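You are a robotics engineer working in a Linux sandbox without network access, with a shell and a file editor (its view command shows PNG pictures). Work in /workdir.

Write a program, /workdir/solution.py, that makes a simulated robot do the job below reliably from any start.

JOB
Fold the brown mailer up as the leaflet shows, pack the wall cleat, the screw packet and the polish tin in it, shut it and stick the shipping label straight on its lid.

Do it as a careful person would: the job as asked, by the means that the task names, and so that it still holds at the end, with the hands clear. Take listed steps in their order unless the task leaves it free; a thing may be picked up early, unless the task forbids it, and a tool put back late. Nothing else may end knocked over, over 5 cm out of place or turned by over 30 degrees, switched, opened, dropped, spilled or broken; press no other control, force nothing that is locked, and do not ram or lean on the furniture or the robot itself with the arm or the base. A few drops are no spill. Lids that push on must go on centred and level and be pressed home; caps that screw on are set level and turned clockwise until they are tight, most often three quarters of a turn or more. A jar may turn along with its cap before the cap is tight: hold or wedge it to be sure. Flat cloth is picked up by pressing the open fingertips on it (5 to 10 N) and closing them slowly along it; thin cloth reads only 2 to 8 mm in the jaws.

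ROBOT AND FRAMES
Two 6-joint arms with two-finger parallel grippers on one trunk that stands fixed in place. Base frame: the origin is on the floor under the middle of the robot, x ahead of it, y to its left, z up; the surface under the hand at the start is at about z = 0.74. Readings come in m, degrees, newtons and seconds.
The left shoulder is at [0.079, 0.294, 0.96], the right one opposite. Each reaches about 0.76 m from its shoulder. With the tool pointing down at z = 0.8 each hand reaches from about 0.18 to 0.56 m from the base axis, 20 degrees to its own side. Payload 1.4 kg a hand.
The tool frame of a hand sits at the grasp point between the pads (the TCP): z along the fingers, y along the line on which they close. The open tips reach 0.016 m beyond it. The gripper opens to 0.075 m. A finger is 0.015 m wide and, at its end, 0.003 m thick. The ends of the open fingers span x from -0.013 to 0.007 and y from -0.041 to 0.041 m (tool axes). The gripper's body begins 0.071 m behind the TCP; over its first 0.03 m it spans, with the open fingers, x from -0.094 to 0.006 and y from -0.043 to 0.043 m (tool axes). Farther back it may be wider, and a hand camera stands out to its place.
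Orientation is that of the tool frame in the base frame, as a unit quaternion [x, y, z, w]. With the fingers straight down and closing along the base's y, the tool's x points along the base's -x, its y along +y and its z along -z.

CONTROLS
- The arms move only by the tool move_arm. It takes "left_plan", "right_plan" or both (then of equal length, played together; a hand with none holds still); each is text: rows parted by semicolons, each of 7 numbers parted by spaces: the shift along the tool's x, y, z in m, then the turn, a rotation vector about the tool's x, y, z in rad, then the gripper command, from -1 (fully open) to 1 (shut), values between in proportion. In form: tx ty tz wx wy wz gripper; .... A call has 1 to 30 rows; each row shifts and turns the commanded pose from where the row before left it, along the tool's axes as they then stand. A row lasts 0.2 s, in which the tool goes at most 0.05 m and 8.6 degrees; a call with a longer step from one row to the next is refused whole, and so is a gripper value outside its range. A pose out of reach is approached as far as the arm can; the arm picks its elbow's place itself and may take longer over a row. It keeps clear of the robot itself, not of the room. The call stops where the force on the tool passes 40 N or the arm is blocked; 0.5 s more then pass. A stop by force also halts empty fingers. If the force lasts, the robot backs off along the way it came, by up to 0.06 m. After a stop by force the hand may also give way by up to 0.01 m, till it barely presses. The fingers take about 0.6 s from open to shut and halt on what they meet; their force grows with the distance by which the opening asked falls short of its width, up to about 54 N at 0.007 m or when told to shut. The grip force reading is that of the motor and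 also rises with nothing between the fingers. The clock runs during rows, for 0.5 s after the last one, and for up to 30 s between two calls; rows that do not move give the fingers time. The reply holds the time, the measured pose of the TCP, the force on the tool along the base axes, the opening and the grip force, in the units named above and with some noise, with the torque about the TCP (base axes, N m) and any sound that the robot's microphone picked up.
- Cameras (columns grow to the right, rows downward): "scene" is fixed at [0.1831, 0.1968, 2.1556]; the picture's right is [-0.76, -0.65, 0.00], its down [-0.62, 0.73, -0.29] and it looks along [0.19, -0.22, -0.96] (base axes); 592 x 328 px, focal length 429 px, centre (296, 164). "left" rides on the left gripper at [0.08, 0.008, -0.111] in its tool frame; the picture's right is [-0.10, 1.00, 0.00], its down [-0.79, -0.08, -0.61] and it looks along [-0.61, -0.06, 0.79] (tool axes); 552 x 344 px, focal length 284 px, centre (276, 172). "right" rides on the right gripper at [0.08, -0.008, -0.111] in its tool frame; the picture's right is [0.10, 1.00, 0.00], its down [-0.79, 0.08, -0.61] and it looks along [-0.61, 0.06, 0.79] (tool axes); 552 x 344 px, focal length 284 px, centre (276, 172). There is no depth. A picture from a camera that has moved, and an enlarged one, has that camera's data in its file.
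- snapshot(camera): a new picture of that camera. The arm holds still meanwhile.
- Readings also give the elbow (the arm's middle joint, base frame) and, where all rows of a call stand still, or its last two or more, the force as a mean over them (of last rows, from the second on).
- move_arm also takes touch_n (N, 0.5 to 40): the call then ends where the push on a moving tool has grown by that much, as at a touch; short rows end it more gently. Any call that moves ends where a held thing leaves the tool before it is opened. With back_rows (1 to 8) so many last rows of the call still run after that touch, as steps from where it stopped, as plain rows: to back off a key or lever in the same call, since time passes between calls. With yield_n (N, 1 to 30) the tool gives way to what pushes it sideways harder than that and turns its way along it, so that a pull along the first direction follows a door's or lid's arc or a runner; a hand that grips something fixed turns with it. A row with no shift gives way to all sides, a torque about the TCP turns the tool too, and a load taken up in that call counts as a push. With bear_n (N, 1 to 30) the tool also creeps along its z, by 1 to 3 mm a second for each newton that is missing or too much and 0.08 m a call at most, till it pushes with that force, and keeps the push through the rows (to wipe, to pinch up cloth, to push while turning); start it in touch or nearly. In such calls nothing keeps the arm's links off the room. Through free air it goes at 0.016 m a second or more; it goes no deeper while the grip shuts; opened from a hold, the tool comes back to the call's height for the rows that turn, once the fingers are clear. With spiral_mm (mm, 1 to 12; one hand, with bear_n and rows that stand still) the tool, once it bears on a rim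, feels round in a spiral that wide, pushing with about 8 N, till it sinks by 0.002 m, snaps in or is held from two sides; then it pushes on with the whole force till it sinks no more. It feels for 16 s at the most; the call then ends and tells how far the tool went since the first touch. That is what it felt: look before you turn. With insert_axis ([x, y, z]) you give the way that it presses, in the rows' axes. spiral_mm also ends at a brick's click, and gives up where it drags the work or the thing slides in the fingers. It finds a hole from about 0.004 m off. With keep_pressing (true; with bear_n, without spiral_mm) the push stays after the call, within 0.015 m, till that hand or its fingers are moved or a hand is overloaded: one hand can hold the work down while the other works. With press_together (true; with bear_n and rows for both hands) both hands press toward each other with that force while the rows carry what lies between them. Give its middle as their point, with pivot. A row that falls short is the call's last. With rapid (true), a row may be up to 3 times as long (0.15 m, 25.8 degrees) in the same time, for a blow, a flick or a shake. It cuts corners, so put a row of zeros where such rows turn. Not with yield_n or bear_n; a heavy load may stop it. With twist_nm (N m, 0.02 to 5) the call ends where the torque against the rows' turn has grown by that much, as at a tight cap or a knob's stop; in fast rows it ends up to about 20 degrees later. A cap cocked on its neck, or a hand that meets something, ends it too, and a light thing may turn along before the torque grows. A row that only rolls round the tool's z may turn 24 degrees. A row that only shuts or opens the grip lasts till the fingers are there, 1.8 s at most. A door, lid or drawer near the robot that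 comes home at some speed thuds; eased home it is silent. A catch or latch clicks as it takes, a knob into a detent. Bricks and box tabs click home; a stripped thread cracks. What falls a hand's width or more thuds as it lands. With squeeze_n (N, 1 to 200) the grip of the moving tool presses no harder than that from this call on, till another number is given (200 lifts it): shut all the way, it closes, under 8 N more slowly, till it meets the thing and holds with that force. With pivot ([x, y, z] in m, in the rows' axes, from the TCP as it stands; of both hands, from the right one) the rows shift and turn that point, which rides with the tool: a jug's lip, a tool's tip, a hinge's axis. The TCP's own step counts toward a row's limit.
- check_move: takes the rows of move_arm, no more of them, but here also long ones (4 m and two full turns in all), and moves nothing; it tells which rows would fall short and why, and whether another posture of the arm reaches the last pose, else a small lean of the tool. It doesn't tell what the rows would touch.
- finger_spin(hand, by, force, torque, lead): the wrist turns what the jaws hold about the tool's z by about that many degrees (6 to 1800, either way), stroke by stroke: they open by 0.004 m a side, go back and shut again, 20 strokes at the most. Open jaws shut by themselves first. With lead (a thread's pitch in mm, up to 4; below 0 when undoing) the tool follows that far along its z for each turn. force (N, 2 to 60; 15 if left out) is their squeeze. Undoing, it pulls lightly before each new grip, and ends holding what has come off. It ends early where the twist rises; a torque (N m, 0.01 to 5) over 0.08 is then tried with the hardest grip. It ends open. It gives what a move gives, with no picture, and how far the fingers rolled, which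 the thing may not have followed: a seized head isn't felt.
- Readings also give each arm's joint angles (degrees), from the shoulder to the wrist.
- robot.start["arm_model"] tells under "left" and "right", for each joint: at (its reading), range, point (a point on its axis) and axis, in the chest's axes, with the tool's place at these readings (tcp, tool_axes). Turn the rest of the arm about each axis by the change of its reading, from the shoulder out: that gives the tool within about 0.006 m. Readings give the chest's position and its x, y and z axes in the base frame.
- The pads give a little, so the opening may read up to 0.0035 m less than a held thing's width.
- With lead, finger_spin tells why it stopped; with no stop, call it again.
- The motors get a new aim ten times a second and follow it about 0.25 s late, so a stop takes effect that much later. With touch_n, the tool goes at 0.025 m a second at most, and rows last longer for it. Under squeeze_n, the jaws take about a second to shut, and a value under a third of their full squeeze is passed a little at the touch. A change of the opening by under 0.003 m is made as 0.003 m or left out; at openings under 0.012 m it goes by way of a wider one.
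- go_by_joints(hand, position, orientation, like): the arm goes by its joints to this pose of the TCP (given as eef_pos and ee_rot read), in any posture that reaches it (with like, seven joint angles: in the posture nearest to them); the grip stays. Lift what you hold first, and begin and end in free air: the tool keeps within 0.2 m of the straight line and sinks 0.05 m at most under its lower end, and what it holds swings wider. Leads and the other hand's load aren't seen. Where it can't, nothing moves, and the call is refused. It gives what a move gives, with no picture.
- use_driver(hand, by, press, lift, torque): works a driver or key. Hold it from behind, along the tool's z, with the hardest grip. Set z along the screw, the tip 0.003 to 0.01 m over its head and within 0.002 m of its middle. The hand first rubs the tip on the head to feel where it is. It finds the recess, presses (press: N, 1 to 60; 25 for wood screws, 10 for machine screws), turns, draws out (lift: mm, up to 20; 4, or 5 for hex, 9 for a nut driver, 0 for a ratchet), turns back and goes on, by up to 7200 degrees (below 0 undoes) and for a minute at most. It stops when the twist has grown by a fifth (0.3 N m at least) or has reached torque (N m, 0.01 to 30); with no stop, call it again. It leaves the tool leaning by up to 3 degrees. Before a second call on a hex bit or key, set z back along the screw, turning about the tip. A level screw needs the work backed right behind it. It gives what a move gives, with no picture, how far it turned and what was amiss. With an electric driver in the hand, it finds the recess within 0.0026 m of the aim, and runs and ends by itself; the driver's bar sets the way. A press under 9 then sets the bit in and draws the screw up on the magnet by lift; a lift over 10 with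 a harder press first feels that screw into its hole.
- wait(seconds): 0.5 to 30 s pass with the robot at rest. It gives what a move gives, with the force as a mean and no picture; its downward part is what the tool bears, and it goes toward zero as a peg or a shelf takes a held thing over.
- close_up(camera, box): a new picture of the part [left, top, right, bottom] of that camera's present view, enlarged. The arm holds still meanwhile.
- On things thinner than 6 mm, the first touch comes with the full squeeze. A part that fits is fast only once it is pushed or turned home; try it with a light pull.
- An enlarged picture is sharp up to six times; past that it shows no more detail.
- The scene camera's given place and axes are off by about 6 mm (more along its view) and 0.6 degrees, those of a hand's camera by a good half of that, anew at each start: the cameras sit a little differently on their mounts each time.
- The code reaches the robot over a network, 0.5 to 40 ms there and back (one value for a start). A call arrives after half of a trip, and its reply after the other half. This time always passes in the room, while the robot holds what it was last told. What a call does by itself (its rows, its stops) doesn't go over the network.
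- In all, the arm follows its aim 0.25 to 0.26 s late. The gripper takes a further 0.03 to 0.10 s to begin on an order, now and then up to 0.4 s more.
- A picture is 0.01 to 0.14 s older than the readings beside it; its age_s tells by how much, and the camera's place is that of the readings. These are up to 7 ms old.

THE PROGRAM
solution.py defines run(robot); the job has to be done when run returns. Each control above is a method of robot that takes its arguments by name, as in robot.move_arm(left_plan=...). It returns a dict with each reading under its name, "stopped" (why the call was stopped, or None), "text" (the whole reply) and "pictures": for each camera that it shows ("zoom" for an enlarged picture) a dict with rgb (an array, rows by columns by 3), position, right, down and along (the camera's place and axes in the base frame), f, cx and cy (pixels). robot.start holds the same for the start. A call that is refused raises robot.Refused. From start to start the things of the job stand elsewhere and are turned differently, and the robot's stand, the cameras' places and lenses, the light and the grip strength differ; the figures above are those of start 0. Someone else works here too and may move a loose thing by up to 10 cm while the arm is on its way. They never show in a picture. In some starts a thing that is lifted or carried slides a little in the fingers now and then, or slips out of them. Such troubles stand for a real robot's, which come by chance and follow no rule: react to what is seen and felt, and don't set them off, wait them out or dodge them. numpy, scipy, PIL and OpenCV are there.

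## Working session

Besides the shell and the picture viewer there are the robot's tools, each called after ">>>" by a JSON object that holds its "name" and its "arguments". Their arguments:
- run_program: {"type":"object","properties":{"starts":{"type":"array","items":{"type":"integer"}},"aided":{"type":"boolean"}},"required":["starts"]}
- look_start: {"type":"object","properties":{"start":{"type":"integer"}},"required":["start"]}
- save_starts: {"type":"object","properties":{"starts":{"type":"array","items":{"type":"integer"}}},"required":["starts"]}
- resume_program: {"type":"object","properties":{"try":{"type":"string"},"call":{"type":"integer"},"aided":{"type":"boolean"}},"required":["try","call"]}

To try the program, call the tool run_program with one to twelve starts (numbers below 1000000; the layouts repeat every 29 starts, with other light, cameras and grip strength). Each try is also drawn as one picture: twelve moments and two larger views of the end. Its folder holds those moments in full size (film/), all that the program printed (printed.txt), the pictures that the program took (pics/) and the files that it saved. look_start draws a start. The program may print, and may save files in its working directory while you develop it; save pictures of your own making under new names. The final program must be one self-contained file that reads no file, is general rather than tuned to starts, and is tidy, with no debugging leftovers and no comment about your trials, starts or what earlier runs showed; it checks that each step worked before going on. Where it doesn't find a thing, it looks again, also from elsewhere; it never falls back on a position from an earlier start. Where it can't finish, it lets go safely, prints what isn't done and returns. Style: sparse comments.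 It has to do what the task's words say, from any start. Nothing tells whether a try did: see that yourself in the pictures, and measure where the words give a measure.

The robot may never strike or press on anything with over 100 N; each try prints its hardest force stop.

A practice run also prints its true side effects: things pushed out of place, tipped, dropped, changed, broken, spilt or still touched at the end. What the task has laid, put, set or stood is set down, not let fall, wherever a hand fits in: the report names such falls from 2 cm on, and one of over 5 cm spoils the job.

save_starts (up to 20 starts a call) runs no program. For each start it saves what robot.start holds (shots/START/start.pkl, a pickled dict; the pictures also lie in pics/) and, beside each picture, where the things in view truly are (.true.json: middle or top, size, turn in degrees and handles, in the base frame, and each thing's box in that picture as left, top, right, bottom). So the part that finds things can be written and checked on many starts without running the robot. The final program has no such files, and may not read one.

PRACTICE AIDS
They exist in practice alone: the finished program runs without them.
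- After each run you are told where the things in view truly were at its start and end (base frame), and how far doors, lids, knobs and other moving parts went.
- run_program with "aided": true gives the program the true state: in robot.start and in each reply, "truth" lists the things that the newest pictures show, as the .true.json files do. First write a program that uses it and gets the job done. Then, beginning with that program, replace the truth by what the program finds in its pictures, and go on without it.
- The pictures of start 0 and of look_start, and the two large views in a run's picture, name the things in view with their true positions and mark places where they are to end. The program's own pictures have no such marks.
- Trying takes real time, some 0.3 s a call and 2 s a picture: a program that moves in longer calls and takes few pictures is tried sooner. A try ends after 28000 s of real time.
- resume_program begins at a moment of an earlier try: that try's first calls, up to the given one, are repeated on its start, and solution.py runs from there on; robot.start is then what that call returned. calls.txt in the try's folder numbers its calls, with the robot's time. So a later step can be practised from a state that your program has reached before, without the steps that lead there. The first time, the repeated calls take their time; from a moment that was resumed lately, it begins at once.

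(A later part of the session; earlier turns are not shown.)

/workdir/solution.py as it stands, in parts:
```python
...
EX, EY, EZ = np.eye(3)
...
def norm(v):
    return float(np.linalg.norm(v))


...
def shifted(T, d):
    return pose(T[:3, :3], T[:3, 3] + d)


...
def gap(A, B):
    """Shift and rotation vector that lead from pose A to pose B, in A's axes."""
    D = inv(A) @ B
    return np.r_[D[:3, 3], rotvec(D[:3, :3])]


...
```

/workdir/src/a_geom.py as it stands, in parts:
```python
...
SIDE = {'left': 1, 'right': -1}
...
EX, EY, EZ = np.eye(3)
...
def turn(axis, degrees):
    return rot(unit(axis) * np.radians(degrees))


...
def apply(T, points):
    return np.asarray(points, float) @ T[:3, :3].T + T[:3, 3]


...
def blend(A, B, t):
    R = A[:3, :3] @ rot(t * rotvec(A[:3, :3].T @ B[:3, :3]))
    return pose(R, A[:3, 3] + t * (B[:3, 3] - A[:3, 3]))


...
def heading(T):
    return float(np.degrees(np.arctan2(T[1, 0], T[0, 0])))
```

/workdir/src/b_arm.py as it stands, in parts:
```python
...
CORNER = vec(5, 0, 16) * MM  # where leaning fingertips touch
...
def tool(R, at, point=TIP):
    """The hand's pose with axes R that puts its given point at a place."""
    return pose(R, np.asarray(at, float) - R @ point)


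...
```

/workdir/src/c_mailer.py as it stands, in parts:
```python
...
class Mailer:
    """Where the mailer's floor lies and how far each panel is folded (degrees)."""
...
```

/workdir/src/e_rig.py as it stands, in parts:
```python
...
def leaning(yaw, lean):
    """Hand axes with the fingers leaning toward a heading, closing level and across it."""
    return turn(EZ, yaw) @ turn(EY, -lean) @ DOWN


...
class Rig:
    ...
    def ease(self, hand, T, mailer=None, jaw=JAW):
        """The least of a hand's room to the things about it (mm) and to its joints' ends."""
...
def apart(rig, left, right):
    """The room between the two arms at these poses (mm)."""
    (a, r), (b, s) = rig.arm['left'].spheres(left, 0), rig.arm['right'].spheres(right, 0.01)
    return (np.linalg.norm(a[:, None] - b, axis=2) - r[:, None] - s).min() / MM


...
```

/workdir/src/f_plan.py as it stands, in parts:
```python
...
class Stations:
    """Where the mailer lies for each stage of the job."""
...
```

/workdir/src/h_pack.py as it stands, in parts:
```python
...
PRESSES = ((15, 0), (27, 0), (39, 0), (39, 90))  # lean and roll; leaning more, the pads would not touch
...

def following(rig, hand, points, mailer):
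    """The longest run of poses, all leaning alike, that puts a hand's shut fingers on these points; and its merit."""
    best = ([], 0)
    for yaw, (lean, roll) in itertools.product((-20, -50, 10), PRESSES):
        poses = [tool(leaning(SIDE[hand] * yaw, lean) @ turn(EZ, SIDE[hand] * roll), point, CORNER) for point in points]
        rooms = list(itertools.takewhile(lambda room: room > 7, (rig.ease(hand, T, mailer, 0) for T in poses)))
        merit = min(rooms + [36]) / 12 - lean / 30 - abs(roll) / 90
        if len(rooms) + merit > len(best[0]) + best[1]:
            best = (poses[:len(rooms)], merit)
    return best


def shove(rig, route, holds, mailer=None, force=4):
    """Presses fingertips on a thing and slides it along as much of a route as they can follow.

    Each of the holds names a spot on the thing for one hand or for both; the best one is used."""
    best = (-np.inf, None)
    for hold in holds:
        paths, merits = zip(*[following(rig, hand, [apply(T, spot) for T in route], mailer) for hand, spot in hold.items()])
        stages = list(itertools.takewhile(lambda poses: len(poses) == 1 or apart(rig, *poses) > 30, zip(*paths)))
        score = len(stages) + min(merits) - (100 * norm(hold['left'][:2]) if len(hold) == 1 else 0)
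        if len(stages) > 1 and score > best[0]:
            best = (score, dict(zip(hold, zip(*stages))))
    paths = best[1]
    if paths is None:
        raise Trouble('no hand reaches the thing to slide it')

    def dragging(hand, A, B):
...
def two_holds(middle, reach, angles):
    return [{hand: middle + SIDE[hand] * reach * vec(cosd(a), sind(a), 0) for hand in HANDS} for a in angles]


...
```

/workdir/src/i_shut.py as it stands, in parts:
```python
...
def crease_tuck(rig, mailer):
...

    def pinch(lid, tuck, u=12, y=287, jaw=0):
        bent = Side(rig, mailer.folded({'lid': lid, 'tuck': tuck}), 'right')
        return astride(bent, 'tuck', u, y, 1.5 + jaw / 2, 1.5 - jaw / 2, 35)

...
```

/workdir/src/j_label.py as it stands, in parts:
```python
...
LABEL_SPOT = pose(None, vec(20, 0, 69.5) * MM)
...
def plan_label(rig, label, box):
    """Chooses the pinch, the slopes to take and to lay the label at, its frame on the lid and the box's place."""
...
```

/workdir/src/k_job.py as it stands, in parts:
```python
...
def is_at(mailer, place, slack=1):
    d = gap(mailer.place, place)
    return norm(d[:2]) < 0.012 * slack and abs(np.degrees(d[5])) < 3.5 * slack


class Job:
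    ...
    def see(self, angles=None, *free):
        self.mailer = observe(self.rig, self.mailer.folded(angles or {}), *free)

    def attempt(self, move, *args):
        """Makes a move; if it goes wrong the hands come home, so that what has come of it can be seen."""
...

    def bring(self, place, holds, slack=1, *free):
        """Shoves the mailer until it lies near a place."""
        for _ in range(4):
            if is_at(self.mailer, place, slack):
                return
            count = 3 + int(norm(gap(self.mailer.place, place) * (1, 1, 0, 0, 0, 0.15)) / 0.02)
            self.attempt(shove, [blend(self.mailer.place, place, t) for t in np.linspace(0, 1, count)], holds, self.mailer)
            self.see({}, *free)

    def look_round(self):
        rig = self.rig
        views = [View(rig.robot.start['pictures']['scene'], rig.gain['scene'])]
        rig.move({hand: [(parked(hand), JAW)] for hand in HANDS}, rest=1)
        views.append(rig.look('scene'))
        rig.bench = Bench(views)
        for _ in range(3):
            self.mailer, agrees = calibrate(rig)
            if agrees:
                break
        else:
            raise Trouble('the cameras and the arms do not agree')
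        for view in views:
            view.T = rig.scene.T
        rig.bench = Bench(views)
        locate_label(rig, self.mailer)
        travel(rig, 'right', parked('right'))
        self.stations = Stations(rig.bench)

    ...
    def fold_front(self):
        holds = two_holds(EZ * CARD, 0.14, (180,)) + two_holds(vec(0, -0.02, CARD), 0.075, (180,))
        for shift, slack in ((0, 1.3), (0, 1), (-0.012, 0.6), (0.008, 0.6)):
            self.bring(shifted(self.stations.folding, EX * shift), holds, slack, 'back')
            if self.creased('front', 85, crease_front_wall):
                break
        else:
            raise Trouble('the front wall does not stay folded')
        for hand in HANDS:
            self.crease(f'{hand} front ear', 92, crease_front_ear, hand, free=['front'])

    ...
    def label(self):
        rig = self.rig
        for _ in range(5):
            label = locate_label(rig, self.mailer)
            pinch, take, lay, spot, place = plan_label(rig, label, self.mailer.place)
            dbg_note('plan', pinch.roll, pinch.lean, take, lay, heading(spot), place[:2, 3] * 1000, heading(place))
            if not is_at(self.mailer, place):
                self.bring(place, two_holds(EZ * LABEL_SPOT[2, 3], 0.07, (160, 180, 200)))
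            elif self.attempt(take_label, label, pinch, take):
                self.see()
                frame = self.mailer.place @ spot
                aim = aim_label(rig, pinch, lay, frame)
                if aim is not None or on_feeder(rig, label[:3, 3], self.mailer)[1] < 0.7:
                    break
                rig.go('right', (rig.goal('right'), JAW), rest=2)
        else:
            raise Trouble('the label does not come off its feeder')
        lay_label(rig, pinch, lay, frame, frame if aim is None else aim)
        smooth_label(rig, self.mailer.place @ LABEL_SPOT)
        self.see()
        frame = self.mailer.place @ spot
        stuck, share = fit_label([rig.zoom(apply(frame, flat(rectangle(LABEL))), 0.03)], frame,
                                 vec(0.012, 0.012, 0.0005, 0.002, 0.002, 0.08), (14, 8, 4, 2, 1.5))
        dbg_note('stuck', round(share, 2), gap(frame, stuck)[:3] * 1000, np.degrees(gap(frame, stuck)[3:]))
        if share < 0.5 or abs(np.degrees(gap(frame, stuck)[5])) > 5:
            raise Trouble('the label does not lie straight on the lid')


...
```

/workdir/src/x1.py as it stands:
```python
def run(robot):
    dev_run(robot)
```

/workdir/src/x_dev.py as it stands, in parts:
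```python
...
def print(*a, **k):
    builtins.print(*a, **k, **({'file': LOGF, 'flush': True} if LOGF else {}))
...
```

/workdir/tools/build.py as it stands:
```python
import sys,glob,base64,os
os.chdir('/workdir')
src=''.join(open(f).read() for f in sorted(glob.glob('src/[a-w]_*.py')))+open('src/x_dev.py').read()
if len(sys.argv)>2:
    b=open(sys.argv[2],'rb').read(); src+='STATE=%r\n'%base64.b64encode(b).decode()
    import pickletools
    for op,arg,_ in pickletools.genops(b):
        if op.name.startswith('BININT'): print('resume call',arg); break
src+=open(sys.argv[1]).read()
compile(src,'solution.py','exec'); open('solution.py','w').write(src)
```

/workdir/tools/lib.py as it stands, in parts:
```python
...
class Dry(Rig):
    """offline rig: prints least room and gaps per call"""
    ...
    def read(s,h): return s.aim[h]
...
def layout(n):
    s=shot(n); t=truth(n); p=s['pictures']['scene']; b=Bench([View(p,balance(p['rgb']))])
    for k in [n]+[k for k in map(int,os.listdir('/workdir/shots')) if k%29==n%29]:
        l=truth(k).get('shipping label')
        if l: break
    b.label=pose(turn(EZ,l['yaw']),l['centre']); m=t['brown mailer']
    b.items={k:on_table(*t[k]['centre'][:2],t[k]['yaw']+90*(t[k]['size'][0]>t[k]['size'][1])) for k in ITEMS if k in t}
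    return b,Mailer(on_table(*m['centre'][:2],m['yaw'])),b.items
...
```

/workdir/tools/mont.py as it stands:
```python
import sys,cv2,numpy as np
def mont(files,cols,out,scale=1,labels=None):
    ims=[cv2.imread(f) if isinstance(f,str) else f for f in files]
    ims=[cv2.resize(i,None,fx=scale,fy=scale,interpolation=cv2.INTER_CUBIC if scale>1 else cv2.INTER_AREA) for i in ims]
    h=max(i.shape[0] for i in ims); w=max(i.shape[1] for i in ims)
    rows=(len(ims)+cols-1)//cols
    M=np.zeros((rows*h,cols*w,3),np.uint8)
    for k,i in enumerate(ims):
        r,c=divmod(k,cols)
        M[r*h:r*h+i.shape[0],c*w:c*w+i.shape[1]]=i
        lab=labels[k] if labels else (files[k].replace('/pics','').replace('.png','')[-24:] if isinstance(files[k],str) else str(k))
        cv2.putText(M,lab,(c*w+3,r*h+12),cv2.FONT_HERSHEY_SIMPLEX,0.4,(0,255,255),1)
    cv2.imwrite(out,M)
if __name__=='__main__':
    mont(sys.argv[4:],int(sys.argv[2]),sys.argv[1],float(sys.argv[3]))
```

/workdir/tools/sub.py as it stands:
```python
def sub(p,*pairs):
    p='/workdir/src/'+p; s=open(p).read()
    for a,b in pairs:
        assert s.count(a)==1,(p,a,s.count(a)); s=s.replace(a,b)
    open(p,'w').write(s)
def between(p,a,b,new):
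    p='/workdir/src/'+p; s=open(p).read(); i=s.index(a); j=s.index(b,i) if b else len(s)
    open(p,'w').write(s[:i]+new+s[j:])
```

```bash
cd /workdir && sed -i 's/u=12, y=287/u=24, y=287/' src/i_shut.py && cat > /tmp/t3.py <<'EOF'
exec(open('tools/lib.py').read())
import time
D=Dry()
goals=[]
for n in range(29):
    b,_,_=layout(n); st=Stations(b); b.items={}; D.bench=b
    t=time.time()
    try: pinch,take,lay,spot,place=plan_label(D,b.label,st.shutting)
    except Trouble as e: print(n,e); continue
    mv=not is_at(Mailer(st.shutting),place)
    print(n,(b.label[:2,3]*1000).round(),round(heading(b.label)),'|',pinch.roll,pinch.lean,take,lay,round(heading(spot)),'st',(st.folding[:2,3]*1000).round(),(st.shutting[:2,3]*1000).round(),*(((place[:2,3]*1000).round(),round(heading(place))) if mv else ()),'%.1fs'%(time.time()-t))
    if mv: goals.append((b,st.shutting,place))
for yaw,lean,roll in itertools.product((-20,-50,-70),(15,27,39),(0,90)):
    r=[]
    for b,a,c in goals:
        D.bench=b
        route=[blend(a,c,t) for t in np.linspace(0,1,5)]
        h=two_holds(EZ * LABEL_SPOT[2, 3], 0.075, (180,))[0]
        P={hand:[tool(leaning(SIDE[hand] * yaw, lean) @ turn(EZ, SIDE[hand] * roll), apply(T,s), CORNER) for T in route] for hand,s in h.items()}
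        r.append((round(min(D.ease(hand,T,None,0) for hand in P for T in P[hand])),round(min(apart(D,x,y) for x,y in zip(*P.values())))))
    print(yaw,lean,roll,r)
EOF
python3 /tmp/t3.py
```

```text
0 [ 534. -397.] -81 | 90 0 45 45 0 st [378.   0.] [378.   0.] 0.4s
1 [ 479. -401.] -53 | -90 -40 45 45 0 st [378.   0.] [378.   0.] [430.   0.] -50 0.4s
2 [ 490. -423.] -54 | -90 -20 55 45 0 st [378.   0.] [378.   0.] [430.   0.] -50 0.4s
3 [ 434. -470.] -103 | 90 0 45 45 0 st [378. -15.] [378.   0.] 0.4s
4 [ 402. -331.] -116 | 90 0 45 45 0 st [378.  12.] [378.  17.] 0.4s
5 [ 335. -348.] -122 | 90 0 45 45 0 st [378.   0.] [378.   0.] 0.3s
6 [ 560. -459.] -115 | 90 0 45 45 0 st [378. -20.] [378.   0.] 0.3s
7 [ 447. -383.] -107 | 90 0 45 45 0 st [378.   0.] [378.   0.] 0.4s
8 [ 537. -392.] -74 | 90 -20 45 45 0 st [378.   0.] [378.   0.] 0.4s
9 [ 331. -395.] -73 | 90 -20 75 45 0 st [378.   0.] [378.   0.] 0.4s
10 [ 418. -390.] -94 | 90 0 45 45 0 st [378.   0.] [378.   0.] 0.4s
11 [ 428. -390.] -64 | -90 -20 45 45 0 st [378.   0.] [378.   0.] [430.   0.] -50 0.4s
12 [ 352. -382.] -80 | 90 -20 65 45 0 st [378.   0.] [378.   0.] 0.3s
13 [ 498. -425.] -74 | 90 -20 45 45 0 st [378. -25.] [378.   0.] 0.4s
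14 [ 248. -387.] -108 | 90 -20 75 45 0 st [378.   0.] [378.   0.] 0.4s
15 [ 397. -412.] -88 | 90 0 45 45 0 st [378. -20.] [378.   0.] 0.4s
16 [ 490. -328.] -81 | 90 0 45 45 0 st [378.  20.] [378.  25.] 0.4s
17 [ 451. -588.] -101 | 90 0 35 45 0 st [ 378. -120.] [378.   0.] 0.4s
18 [ 400. -392.] -70 | 90 -20 55 45 0 st [378.   0.] [378.   0.] 0.4s
19 [ 394. -358.] -76 | 90 -20 55 45 0 st [378.   0.] [378.   2.] 0.4s
20 [ 310. -445.] -61 | -90 -40 75 45 0 st [378.   0.] [378.   0.] [430.   0.] -50 0.3s
21 [ 382. -481.] -90 | 90 -20 55 45 0 st [378. -15.] [378.   0.] 0.4s
22 [ 340. -440.] -67 | -90 -20 55 45 0 st [378.   0.] [378.   0.] [430.   0.] -50 0.4s
23 [ 263. -363.] -118 | 90 0 65 45 0 st [378.   0.] [378.   0.] 0.4s
24 [ 387. -387.] -110 | 90 0 45 45 0 st [378.   0.] [378.   0.] 0.4s
25 [ 281. -387.] -102 | 90 0 65 45 0 st [378.   0.] [378.   0.] 0.4s
26 [ 333. -376.] -88 | 90 0 65 45 0 st [378.   0.] [378.   0.] 0.3s
27 [ 343. -327.] -105 | 90 0 55 45 0 st [378.  14.] [378.  19.] 0.3s
28 [ 484. -352.] -58 | 90 -20 35 45 0 st [378.  22.] [378.  27.] 0.4s
-20 15 0 [(83, -4), (83, -4), (83, -4), (83, -4), (83, -4)]
-20 15 90 [(111, -58), (111, -58), (111, -58), (111, -58), (111, -58)]
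-20 27 0 [(73, 26), (73, 26), (73, 26), (73, 26), (73, 26)]
-20 27 90 [(87, -56), (87, -56), (87, -56), (87, -56), (87, -56)]
-20 39 0 [(59, 47), (59, 47), (59, 47), (59, 47), (59, 47)]
-20 39 90 [(65, -28), (65, -28), (65, -28), (65, -28), (65, -28)]
-50 15 0 [(83, -4), (83, -4), (83, -4), (83, -4), (83, -4)]
-50 15 90 [(38, -7), (38, -7), (38, -7), (38, -7), (38, -7)]
-50 27 0 [(107, 13), (107, 13), (107, 13), (107, 13), (107, 13)]
-50 27 90 [(38, 17), (38, 17), (38, 17), (38, 17), (38, 17)]
-50 39 0 [(97, 51), (97, 51), (97, 51), (97, 51), (97, 51)]
-50 39 90 [(40, 46), (40, 46), (40, 46), (40, 46), (40, 46)]
-70 15 0 [(80, -5), (80, -5), (80, -5), (80, -5), (80, -5)]
-70 15 90 [(-30, 39), (-30, 39), (-30, 39), (-30, 39), (-30, 39)]
-70 27 0 [(112, 21), (112, 21), (112, 21), (112, 21), (112, 21)]
-70 27 90 [(-33, 71), (-33, 71), (-33, 71), (-33, 71), (-33, 71)]
-70 39 0 [(100, 61), (100, 61), (100, 61), (100, 61), (100, 61)]
-70 39 90 [(-31, 105), (-31, 105), (-31, 105), (-31, 105), (-31, 105)]
```

```bash
cd /workdir && cat > /tmp/e1.py <<'EOF'
exec(open('tools/sub.py').read())
sub('h_pack.py',
 ("def following(rig, hand, points, mailer):","def following(rig, hand, points, mailer, presses):"),
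 ("itertools.product((-20, -50, 10), PRESSES)","itertools.product((-20, -50, 10), presses)"),
 ("def shove(rig, route, holds, mailer=None, force=4):","def shove(rig, route, holds, mailer=None, presses=PRESSES, force=4):"),
 ("""        paths, merits = zip(*[following(rig, hand, [apply(T, spot) for T in route], mailer) for hand, spot in hold.items()])
""","""        paths, merits = zip(*[following(rig, hand, [apply(T, spot) for T in route], mailer, presses)
                              for hand, spot in hold.items()])
"""))
between('k_job.py',"    def bring(self","    def look_round",'''    def bring(self, place, slack, *how):
        """Shoves the mailer until it lies near a place."""
        for _ in range(4):
            if is_at(self.mailer, place, slack):
                return
            count = 3 + int(norm(gap(self.mailer.place, place) * (1, 1, 0, 0, 0, 0.1)) / 0.015)
            self.attempt(shove, [blend(self.mailer.place, place, t) for t in np.linspace(0, 1, count)], *how)
            self.see()

''')
sub('k_job.py',
 ("self.bring(shifted(self.stations.folding, EX * shift), holds, slack, 'back')","self.bring(shifted(self.stations.folding, EX * shift), slack, holds, self.mailer)"),
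 ("self.bring(place, two_holds(EZ * LABEL_SPOT[2, 3], 0.07, (160, 180, 200)))","self.bring(place, 1, two_holds(EZ * LABEL_SPOT[2, 3], 0.075, (180,)), None, PRESSES[2:3])"),
 ("            if not is_at(self.mailer, place):\n                self.bring(place, 1,","            if not is_at(self.mailer, place, 1.5):\n                self.bring(place, 1,"))
EOF
python3 /tmp/e1.py && python3 tools/build.py src/x1.py && python3 -m pyflakes solution.py 2>/dev/null | head
```

```text
(no output)
```

>>> {"name": "run_program", "arguments": {"starts": [0,1,2,3,4,6,9,14,17,20,23,28], "aided": true}}

```text
start 0: the program ran to its end; ended at 408 s after 234 calls; force stops 0; side effects: none; picture: runs/083_start0/film.png
truly, at the start (base frame, m): brown mailer middle [0.421, -0.071, 0.741], turned -73.0 degrees; wall cleat middle [0.398, 0.234, 0.748], turned -96.0 degrees; brown mailer inside top [0.425, -0.07, 0.743], turned -73.0 degrees; screw packet middle [0.592, 0.203, 0.748], turned -143.0 degrees; polish tin middle [0.391, 0.313, 0.748], turned -163.0 degrees; shipping label middle [0.534, -0.397, 0.815], turned -81.0 degrees; brown mailer front wall middle [0.325, -0.099, 0.741], turned to 0.0 degrees (shut 90.0, open 0.0); brown mailer left inner wall middle [0.36, 0.133, 0.741], turned to 0.0 degrees (shut 90.0, open 0.0); brown mailer left wall top middle [0.371, 0.098, 0.741], turned to 0.0 degrees (shut 90.0, open 0.0); brown mailer right front ear middle [0.364, -0.223, 0.741], turned to -0.0 degrees (shut 90.0, open 0.0); brown mailer left outer wall middle [0.381, 0.061, 0.741], turned to 0.0 degrees (shut 90.0, open 0.0); brown mailer left front ear middle [0.289, 0.025, 0.741], turned to -0.0 degrees (shut 90.0, open 0.0); brown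 mailer right outer wall middle [0.461, -0.203, 0.741], turned to 0.0 degrees (shut 90.0, open 0.0); brown mailer left back ear middle [0.478, 0.081, 0.741], turned to 0.0 degrees (shut 90.0, open 0.0); brown mailer right wall top middle [0.471, -0.239, 0.741], turned to 0.0 degrees (shut 90.0, open 0.0); brown mailer back wall middle [0.517, -0.042, 0.741], turned to -0.0 degrees (shut 90.0, open 0.0)
truly, at the end (base frame, m): brown mailer middle [0.379, 0.0, 0.741], turned -90.0 degrees; wall cleat middle [0.493, 0.358, 0.748], turned -90.0 degrees; brown mailer inside top [0.383, 0.0, 0.743], turned -90.0 degrees; screw packet middle [0.515, 0.284, 0.748], turned -91.0 degrees; polish tin middle [0.391, 0.313, 0.748], turned -163.0 degrees; shipping label middle [0.534, -0.397, 0.815], turned -81.0 degrees; brown mailer left inner wall middle [0.378, 0.213, 0.742], turned to -0.0 degrees (shut 90.0, open 0.0); brown mailer right front ear middle [0.308, -0.13, 0.774], turned to -5.4 degrees (shut 90.0, open 0.0); brown mailer right inner wall middle [0.38, -0.213, 0.742], turned to -0.0 degrees (shut 90.0, open 0.0); brown mailer left wall top middle [0.378, 0.176, 0.742], turned to -0.1 degrees (shut 90.0, open 0.0); brown mailer right wall top middle [0.38, -0.176, 0.742], turned to -0.1 degrees (shut 90.0, open 0.0); brown mailer left front ear middle [0.339, 0.096, 0.777], turned to 97.5 degrees (shut 90.0, open 0.0); brown mailer left outer wall middle [0.378, 0.138, 0.742], turned to 0.1 degrees (shut 90.0, open 0.0); brown mailer right outer wall middle [0.38, -0.138, 0.742], turned to 0.1 degrees (shut 90.0, open 0.0); brown mailer left back ear middle [0.447, 0.1, 0.786], turned to 89.3 degrees (shut 90.0, open 0.0); brown mailer right back ear middle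 [0.448, -0.1, 0.786], turned to 90.1 degrees (shut 90.0, open 0.0)
truly, parts that move: brown mailer front wall turns from 90 (shut) to 0 (open) degrees: 0 at the start, -0.3 to 142.8 on the way, 84.7 at the end; brown mailer left inner wall turns from 90 (shut) to 0 (open) degrees: 0 at the start, 0 to 0 on the way, -0 at the end; brown mailer left wall top turns from 90 (shut) to 0 (open) degrees: 0 at the start, -0.1 to 0 on the way, -0.1 at the end; brown mailer right front ear turns from 90 (shut) to 0 (open) degrees: -0 at the start, -17.5 to 0.1 on the way, -5.4 at the end; brown mailer left outer wall turns from 90 (shut) to 0 (open) degrees: 0 at the start, 0 to 0.1 on the way, 0.1 at the end; brown mailer left front ear turns from 90 (shut) to 0 (open) degrees: -0 at the start, -17.5 to 172 on the way, 97.5 at the end; brown mailer right outer wall turns from 90 (shut) to 0 (open) degrees: 0 at the start, 0 to 0.5 on the way, 0.1 at the end; brown mailer left back ear turns from 90 (shut) to 0 (open) degrees: 0 at the start, 0 to 172 on the way, 89.3 at the end
FAILED fold_front 231 Trouble('the left front ear does not stay folded')

start 1: the program ran to its end; ended at 1020 s after 560 calls; force stops 0; side effects: none; picture: runs/083_start1/film.png
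truly, at the start (base frame, m): brown mailer middle [0.402, 0.041, 0.741], turned -125.0 degrees; wall cleat middle [0.414, 0.364, 0.748], turned 1.0 degrees; brown mailer inside top [0.405, 0.038, 0.743], turned -125.0 degrees; screw packet middle [0.501, 0.396, 0.748], turned -149.0 degrees; polish tin middle [0.586, 0.308, 0.748], turned 84.0 degrees; shipping label middle [0.479, -0.401, 0.815], turned -53.0 degrees; brown mailer right front ear middle [0.246, -0.009, 0.741], turned to -0.0 degrees (shut 90.0, open 0.0); brown mailer right outer wall middle [0.322, -0.072, 0.741], turned to 0.0 degrees (shut 90.0, open 0.0); brown mailer right wall top middle [0.301, -0.104, 0.741], turned to 0.0 degrees (shut 90.0, open 0.0); brown mailer right inner wall middle [0.279, -0.134, 0.741], turned to 0.0 degrees (shut 90.0, open 0.0); brown mailer left front ear middle [0.395, 0.203, 0.741], turned to -0.0 degrees (shut 90.0, open 0.0); brown mailer front wall middle [0.32, 0.098, 0.741], turned to 0.0 degrees (shut 90.0, open 0.0); brown mailer right back ear middle [0.408, -0.122, 0.741], turned to 0.0 degrees (shut 90.0, open 0.0); brown mailer left wall top middle [0.502, 0.185, 0.741], turned to 0.0 degrees (shut 90.0, open 0.0); brown mailer left inner wall middle [0.524, 0.215, 0.741], turned to 0.0 degrees (shut 90.0, open 0.0); brown mailer left outer wall middle [0.481, 0.154, 0.741], turned to 0.0 degrees (shut 90.0, open 0.0)
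truly, at the end (base frame, m): shipping label middle [0.461, -0.037, 0.81], turned -42.0 degrees; label feeder middle [0.505, -0.381, 0.777], turned -53.0 degrees; brown mailer left wall top middle [0.369, 0.054, 0.811], turned to 79.9 degrees (shut 90.0, open 0.0); brown mailer front wall middle [0.386, -0.065, 0.776], turned to 89.3 degrees (shut 90.0, open 0.0); brown mailer left outer wall middle [0.367, 0.057, 0.776], turned to 89.7 degrees (shut 90.0, open 0.0); brown mailer tuck flap middle [0.388, -0.063, 0.775], turned to 88.6 degrees (shut 90.0, open 0.0); brown mailer right front ear middle [0.475, -0.12, 0.775], turned to 89.6 degrees (shut 90.0, open 0.0); brown mailer left lid wing middle [0.375, 0.048, 0.782], turned to 91.8 degrees (shut 90.0, open 0.0); brown mailer right wall top middle [0.502, -0.096, 0.811], turned to 80.7 degrees (shut 90.0, open 0.0); brown mailer right lid wing middle [0.496, -0.089, 0.782], turned to 92.2 degrees (shut 90.0, open 0.0); brown mailer right inner wall middle [0.499, -0.093, 0.778], turned to 98.7 degrees (shut 90.0, open 0.0); brown mailer right outer wall middle [0.504, -0.099, 0.776], turned to 89.7 degrees (shut 90.0, open 0.0); brown mailer lid middle [0.436, -0.021, 0.808], turned to 91.0 degrees (shut 90.0, open 0.0); brown mailer back wall middle [0.484, 0.022, 0.776], turned to 91.0 degrees (shut 90.0, open 0.0); fence lock lever middle [0.64, 0.56, 0.935], turned to -0.0 degrees (shut 0.0, open 75.0)
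truly, parts that move: brown mailer right front ear turns from 90 (shut) to 0 (open) degrees: -0 at the start, -18.3 to 172 on the way, 89.6 at the end; brown mailer right outer wall turns from 90 (shut) to 0 (open) degrees: 0 at the start, -0.3 to 90.4 on the way, 89.7 at the end; brown mailer right wall top turns from 90 (shut) to 0 (open) degrees: 0 at the start, 0 to 98 on the way, 80.7 at the end; brown mailer right inner wall turns from 90 (shut) to 0 (open) degrees: 0 at the start, 0 to 110.9 on the way, 98.7 at the end; brown mailer left front ear turns from 90 (shut) to 0 (open) degrees: -0 at the start, -18.3 to 172 on the way, 89.6 at the end; brown mailer front wall turns from 90 (shut) to 0 (open) degrees: 0 at the start, 0 to 143.1 on the way, 89.3 at the end; brown mailer right back ear turns from 90 (shut) to 0 (open) degrees: 0 at the start, 0 to 172 on the way, 89.6 at the end; brown mailer left wall top turns from 90 (shut) to 0 (open) degrees: 0 at the start, 0 to 98.2 on the way, 79.9 at the end
FAILED label 557 Trouble('the label does not lie straight on the lid')

start 2: the program ran to its end; ended at 885 s after 478 calls; force stops 0; side effects: none; picture: runs/083_start2/film.png
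truly, at the start (base frame, m): brown mailer middle [0.412, -0.055, 0.741], turned -107.0 degrees; wall cleat middle [0.42, 0.284, 0.748], turned 93.0 degrees; brown mailer inside top [0.416, -0.056, 0.743], turned -107.0 degrees; screw packet middle [0.62, 0.156, 0.748], turned -73.0 degrees; polish tin middle [0.552, 0.317, 0.748], turned -98.0 degrees; shipping label middle [0.49, -0.423, 0.815], turned -54.0 degrees; brown mailer right front ear middle [0.28, -0.15, 0.741], turned to -0.0 degrees (shut 90.0, open 0.0); brown mailer right outer wall middle [0.372, -0.187, 0.741], turned to 0.0 degrees (shut 90.0, open 0.0); brown mailer right wall top middle [0.361, -0.223, 0.741], turned to 0.0 degrees (shut 90.0, open 0.0); brown mailer left front ear middle [0.355, 0.097, 0.741], turned to -0.0 degrees (shut 90.0, open 0.0); brown mailer front wall middle [0.317, -0.026, 0.741], turned to 0.0 degrees (shut 90.0, open 0.0); brown mailer right inner wall middle [0.35, -0.259, 0.741], turned to 0.0 degrees (shut 90.0, open 0.0); brown mailer left inner wall middle [0.474, 0.149, 0.741], turned to 0.0 degrees (shut 90.0, open 0.0); brown mailer left wall top middle [0.463, 0.113, 0.741], turned to 0.0 degrees (shut 90.0, open 0.0); brown mailer left outer wall middle [0.452, 0.077, 0.741], turned to 0.0 degrees (shut 90.0, open 0.0); brown mailer right back ear middle [0.469, -0.208, 0.741], turned to 0.0 degrees (shut 90.0, open 0.0)
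truly, at the end (base frame, m): brown mailer middle [0.428, 0.008, 0.741], turned -48.0 degrees; shipping label middle [0.454, -0.009, 0.81], turned -38.0 degrees; brown mailer left wall top middle [0.361, 0.082, 0.811], turned to 80.3 degrees (shut 90.0, open 0.0); brown mailer left outer wall middle [0.358, 0.085, 0.776], turned to 89.7 degrees (shut 90.0, open 0.0); label feeder middle [0.517, -0.404, 0.777], turned -54.0 degrees; brown mailer left inner wall middle [0.363, 0.079, 0.778], turned to 99.0 degrees (shut 90.0, open 0.0); brown mailer left lid wing middle [0.367, 0.076, 0.782], turned to 92.2 degrees (shut 90.0, open 0.0); brown mailer right front ear middle [0.469, -0.09, 0.775], turned to 89.6 degrees (shut 90.0, open 0.0); brown mailer front wall middle [0.38, -0.036, 0.776], turned to 89.4 degrees (shut 90.0, open 0.0); brown mailer tuck flap middle [0.382, -0.034, 0.775], turned to 88.6 degrees (shut 90.0, open 0.0); brown mailer right wall top middle [0.496, -0.066, 0.811], turned to 81.1 degrees (shut 90.0, open 0.0); brown mailer lid middle [0.429, 0.008, 0.808], turned to 91.1 degrees (shut 90.0, open 0.0); brown mailer right lid wing middle [0.49, -0.058, 0.782], turned to 92.8 degrees (shut 90.0, open 0.0); brown mailer right inner wall middle [0.493, -0.063, 0.778], turned to 98.2 degrees (shut 90.0, open 0.0); brown mailer right outer wall middle [0.498, -0.068, 0.776], turned to 89.7 degrees (shut 90.0, open 0.0); brown mailer back wall middle [0.476, 0.052, 0.776], turned to 91.0 degrees (shut 90.0, open 0.0)
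truly, parts that move: brown mailer right front ear turns from 90 (shut) to 0 (open) degrees: -0 at the start, -14.8 to 172 on the way, 89.6 at the end; brown mailer right outer wall turns from 90 (shut) to 0 (open) degrees: 0 at the start, -0.1 to 90.4 on the way, 89.7 at the end; brown mailer right wall top turns from 90 (shut) to 0 (open) degrees: 0 at the start, 0 to 98.1 on the way, 81.1 at the end; brown mailer left front ear turns from 90 (shut) to 0 (open) degrees: -0 at the start, -14.8 to 172 on the way, 89.6 at the end; brown mailer front wall turns from 90 (shut) to 0 (open) degrees: 0 at the start, 0 to 142.1 on the way, 89.4 at the end; brown mailer right inner wall turns from 90 (shut) to 0 (open) degrees: 0 at the start, 0 to 109.1 on the way, 98.2 at the end; brown mailer left inner wall turns from 90 (shut) to 0 (open) degrees: 0 at the start, 0 to 111 on the way, 99 at the end; brown mailer left wall top turns from 90 (shut) to 0 (open) degrees: 0 at the start, 0 to 97.6 on the way, 80.3 at the end
FAILED label 475 Trouble('the label does not lie straight on the lid')

start 3: the program ran to its end; ended at 1082 s after 635 calls; force stops 0; side effects: none; picture: runs/083_start3/film.png
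truly, at the start (base frame, m): brown mailer middle [0.435, -0.114, 0.741], turned -63.0 degrees; wall cleat middle [0.419, 0.179, 0.748], turned -112.0 degrees; brown mailer inside top [0.438, -0.112, 0.743], turned -63.0 degrees; screw packet middle [0.418, 0.289, 0.748], turned 111.0 degrees; polish tin middle [0.552, 0.193, 0.748], turned 167.0 degrees; shipping label middle [0.434, -0.47, 0.815], turned -103.0 degrees; brown mailer front wall middle [0.346, -0.159, 0.741], turned to 0.0 degrees (shut 90.0, open 0.0); brown mailer right front ear middle [0.406, -0.274, 0.741], turned to -0.0 degrees (shut 90.0, open 0.0); brown mailer right outer wall middle [0.498, -0.236, 0.741], turned to 0.0 degrees (shut 90.0, open 0.0); brown mailer right wall top middle [0.515, -0.27, 0.741], turned to 0.0 degrees (shut 90.0, open 0.0); brown mailer left front ear middle [0.288, -0.044, 0.741], turned to -0.0 degrees (shut 90.0, open 0.0); brown mailer right inner wall middle [0.532, -0.303, 0.741], turned to 0.0 degrees (shut 90.0, open 0.0); brown mailer back wall middle [0.524, -0.068, 0.741], turned to -0.0 degrees (shut 90.0, open 0.0); brown mailer right back ear middle [0.582, -0.184, 0.741], turned to 0.0 degrees (shut 90.0, open 0.0); brown mailer left outer wall middle [0.372, 0.009, 0.741], turned to 0.0 degrees (shut 90.0, open 0.0); brown mailer left wall top middle [0.354, 0.043, 0.741], turned to 0.0 degrees (shut 90.0, open 0.0)
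truly, at the end (base frame, m): brown mailer middle [0.378, 0.003, 0.741], turned -87.0 degrees; polish tin middle [0.358, -0.032, 0.751], turned -131.0 degrees; shipping label middle [0.385, -0.021, 0.81], turned -86.0 degrees; brown mailer left wall top middle [0.372, 0.103, 0.811], turned to 80.2 degrees (shut 90.0, open 0.0); brown mailer right wall top middle [0.383, -0.097, 0.811], turned to 81.0 degrees (shut 90.0, open 0.0); brown mailer left outer wall middle [0.372, 0.106, 0.776], turned to 89.7 degrees (shut 90.0, open 0.0); brown mailer left inner wall middle [0.373, 0.099, 0.778], turned to 99.1 degrees (shut 90.0, open 0.0); brown mailer left lid wing middle [0.373, 0.094, 0.782], turned to 92.4 degrees (shut 90.0, open 0.0); brown mailer right outer wall middle [0.383, -0.101, 0.776], turned to 89.7 degrees (shut 90.0, open 0.0); brown mailer right inner wall middle [0.383, -0.094, 0.778], turned to 98.3 degrees (shut 90.0, open 0.0); brown mailer right lid wing middle [0.383, -0.088, 0.782], turned to 92.6 degrees (shut 90.0, open 0.0); brown mailer left back ear middle [0.408, 0.105, 0.774], turned to 89.6 degrees (shut 90.0, open 0.0); label feeder middle [0.466, -0.477, 0.777], turned -103.0 degrees; brown mailer lid middle [0.378, 0.003, 0.808], turned to 91.0 degrees (shut 90.0, open 0.0); brown mailer front wall middle [0.312, -0.001, 0.776], turned to 89.3 degrees (shut 90.0, open 0.0); brown mailer tuck flap middle [0.315, -0.001, 0.775], turned to 88.6 degrees (shut 90.0, open 0.0)
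truly, parts that move: brown mailer front wall turns from 90 (shut) to 0 (open) degrees: 0 at the start, -0.1 to 144.8 on the way, 89.3 at the end; brown mailer right front ear turns from 90 (shut) to 0 (open) degrees: -0 at the start, -23 to 172 on the way, 89.6 at the end; brown mailer right outer wall turns from 90 (shut) to 0 (open) degrees: 0 at the start, -0.2 to 90.4 on the way, 89.7 at the end; brown mailer right wall top turns from 90 (shut) to 0 (open) degrees: 0 at the start, -0.1 to 98.2 on the way, 81 at the end; brown mailer left front ear turns from 90 (shut) to 0 (open) degrees: -0 at the start, -23 to 172 on the way, 89.6 at the end; brown mailer right inner wall turns from 90 (shut) to 0 (open) degrees: 0 at the start, 0 to 106.6 on the way, 98.3 at the end; brown mailer back wall turns from 90 (shut) to 0 (open) degrees: -0 at the start, -0 to 92.1 on the way, 91 at the end; brown mailer right back ear turns from 90 (shut) to 0 (open) degrees: 0 at the start, 0 to 172 on the way, 89.6 at the end
DONE 635

start 4: the program ran to its end; ended at 300 s after 216 calls; force stops 0; side effects: none; picture: runs/083_start4/film.png
truly, at the start (base frame, m): brown mailer middle [0.292, -0.035, 0.741], turned -84.0 degrees; wall cleat middle [0.231, 0.339, 0.748], turned 93.0 degrees; brown mailer inside top [0.296, -0.034, 0.743], turned -84.0 degrees; screw packet middle [0.437, 0.225, 0.748], turned 112.0 degrees; polish tin middle [0.393, 0.343, 0.748], turned -48.0 degrees; shipping label middle [0.402, -0.331, 0.815], turned -116.0 degrees; brown mailer right outer wall middle [0.306, -0.172, 0.741], turned to 0.0 degrees (shut 90.0, open 0.0); brown mailer back wall middle [0.392, -0.025, 0.741], turned to -0.0 degrees (shut 90.0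, open 0.0); brown mailer right back ear middle [0.404, -0.153, 0.741], turned to 0.0 degrees (shut 90.0, open 0.0); brown mailer right wall top middle [0.31, -0.21, 0.741], turned to 0.0 degrees (shut 90.0, open 0.0); brown mailer front wall middle [0.193, -0.045, 0.741], turned to 0.0 degrees (shut 90.0, open 0.0); brown mailer right front ear middle [0.207, -0.174, 0.741], turned to -0.0 degrees (shut 90.0, open 0.0); brown mailer right inner wall middle [0.314, -0.247, 0.741], turned to 0.0 degrees (shut 90.0, open 0.0); brown mailer left inner wall middle [0.27, 0.177, 0.741], turned to 0.0 degrees (shut 90.0, open 0.0); brown mailer left wall top middle [0.274, 0.14, 0.741], turned to 0.0 degrees (shut 90.0, open 0.0); brown mailer right lid wing middle [0.503, -0.132, 0.741], turned to 0.0 degrees (shut 90.0, open 0.0)
truly, at the end (base frame, m): brown mailer middle [0.276, -0.002, 0.756], turned -84.0 degrees; wall cleat middle [0.502, 0.354, 0.748], turned 91.0 degrees; brown mailer inside top [0.28, -0.001, 0.757], turned -84.0 degrees; screw packet middle [0.284, 0.344, 0.748], turned 91.0 degrees; polish tin middle [0.393, 0.343, 0.748], turned -48.0 degrees; shipping label middle [0.402, -0.331, 0.815], turned -116.0 degrees; brown mailer right inner wall middle [0.298, -0.214, 0.756], turned to -0.0 degrees (shut 90.0, open 0.0); brown mailer left inner wall middle [0.254, 0.21, 0.757], turned to -0.0 degrees (shut 90.0, open 0.0); label feeder middle [0.432, -0.345, 0.777], turned -116.0 degrees; brown mailer right wall top middle [0.294, -0.177, 0.756], turned to -0.1 degrees (shut 90.0, open 0.0); brown mailer left wall top middle [0.258, 0.173, 0.756], turned to -0.1 degrees (shut 90.0, open 0.0); brown mailer right front ear middle [0.194, -0.141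, 0.778], turned to -0.0 degrees (shut 90.0, open 0.0); brown mailer left outer wall middle [0.262, 0.135, 0.756], turned to 0.2 degrees (shut 90.0, open 0.0); brown mailer right outer wall middle [0.29, -0.139, 0.756], turned to 0.1 degrees (shut 90.0, open 0.0); brown mailer left front ear middle [0.167, 0.117, 0.778], turned to -0.0 degrees (shut 90.0, open 0.0); brown mailer left back ear middle [0.363, 0.107, 0.771], turned to 90.7 degrees (shut 90.0, open 0.0)
truly, parts that move: brown mailer right outer wall turns from 90 (shut) to 0 (open) degrees: 0 at the start, 0 to 0.6 on the way, 0.1 at the end; brown mailer back wall turns from 90 (shut) to 0 (open) degrees: -0 at the start, -0 to 39.8 on the way, 13 at the end; brown mailer right back ear turns from 90 (shut) to 0 (open) degrees: 0 at the start, 0 to 172 on the way, 90.7 at the end; brown mailer right wall top turns from 90 (shut) to 0 (open) degrees: 0 at the start, -0.1 to 0 on the way, -0.1 at the end; brown mailer front wall turns from 90 (shut) to 0 (open) degrees: 0 at the start, 0 to 0.6 on the way, 0.6 at the end; brown mailer right front ear turns from 90 (shut) to 0 (open) degrees: -0 at the start, -0 to -0 on the way, -0 at the end; brown mailer right inner wall turns from 90 (shut) to 0 (open) degrees: 0 at the start, -0.1 to 0 on the way, -0 at the end; brown mailer left inner wall turns from 90 (shut) to 0 (open) degrees: 0 at the start, 0 to 0 on the way, -0 at the end
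FAILED fold_back 213 Trouble('the back does not stay folded')

start 6: the program ran to its end; ended at 582 s after 314 calls; force stops 1, the hardest at 40 N; side effects: kit mailer right back ear is still touched; picture: runs/083_start6/film.png
truly, at the start (base frame, m): brown mailer middle [0.439, -0.043, 0.741], turned -123.0 degrees; wall cleat middle [0.388, 0.258, 0.748], turned 148.0 degrees; brown mailer inside top [0.442, -0.045, 0.743], turned -123.0 degrees; screw packet middle [0.686, 0.08, 0.748], turned -4.0 degrees; polish tin middle [0.572, 0.244, 0.748], turned -33.0 degrees; shipping label middle [0.56, -0.459, 0.815], turned -115.0 degrees; brown mailer front wall middle [0.355, 0.011, 0.741], turned to 0.0 degrees (shut 90.0, open 0.0); brown mailer left front ear middle [0.426, 0.119, 0.741], turned to -0.0 degrees (shut 90.0, open 0.0); brown mailer right front ear middle [0.286, -0.099, 0.741], turned to -0.0 degrees (shut 90.0, open 0.0); brown mailer right outer wall middle [0.364, -0.159, 0.741], turned to 0.0 degrees (shut 90.0, open 0.0); brown mailer right wall top middle [0.343, -0.191, 0.741], turned to 0.0 degrees (shut 90.0, open 0.0); brown mailer right inner wall middle [0.323, -0.222, 0.741], turned to 0.0 degrees (shut 90.0, open 0.0); brown mailer left outer wall middle [0.514, 0.073, 0.741], turned to 0.0 degrees (shut 90.0, open 0.0); brown mailer right back ear middle [0.452, -0.205, 0.741], turned to 0.0 degrees (shut 90.0, open 0.0); brown mailer left wall top middle [0.534, 0.105, 0.741], turned to 0.0 degrees (shut 90.0, open 0.0); brown mailer left inner wall middle [0.554, 0.136, 0.741], turned to 0.0 degrees (shut 90.0, open 0.0)
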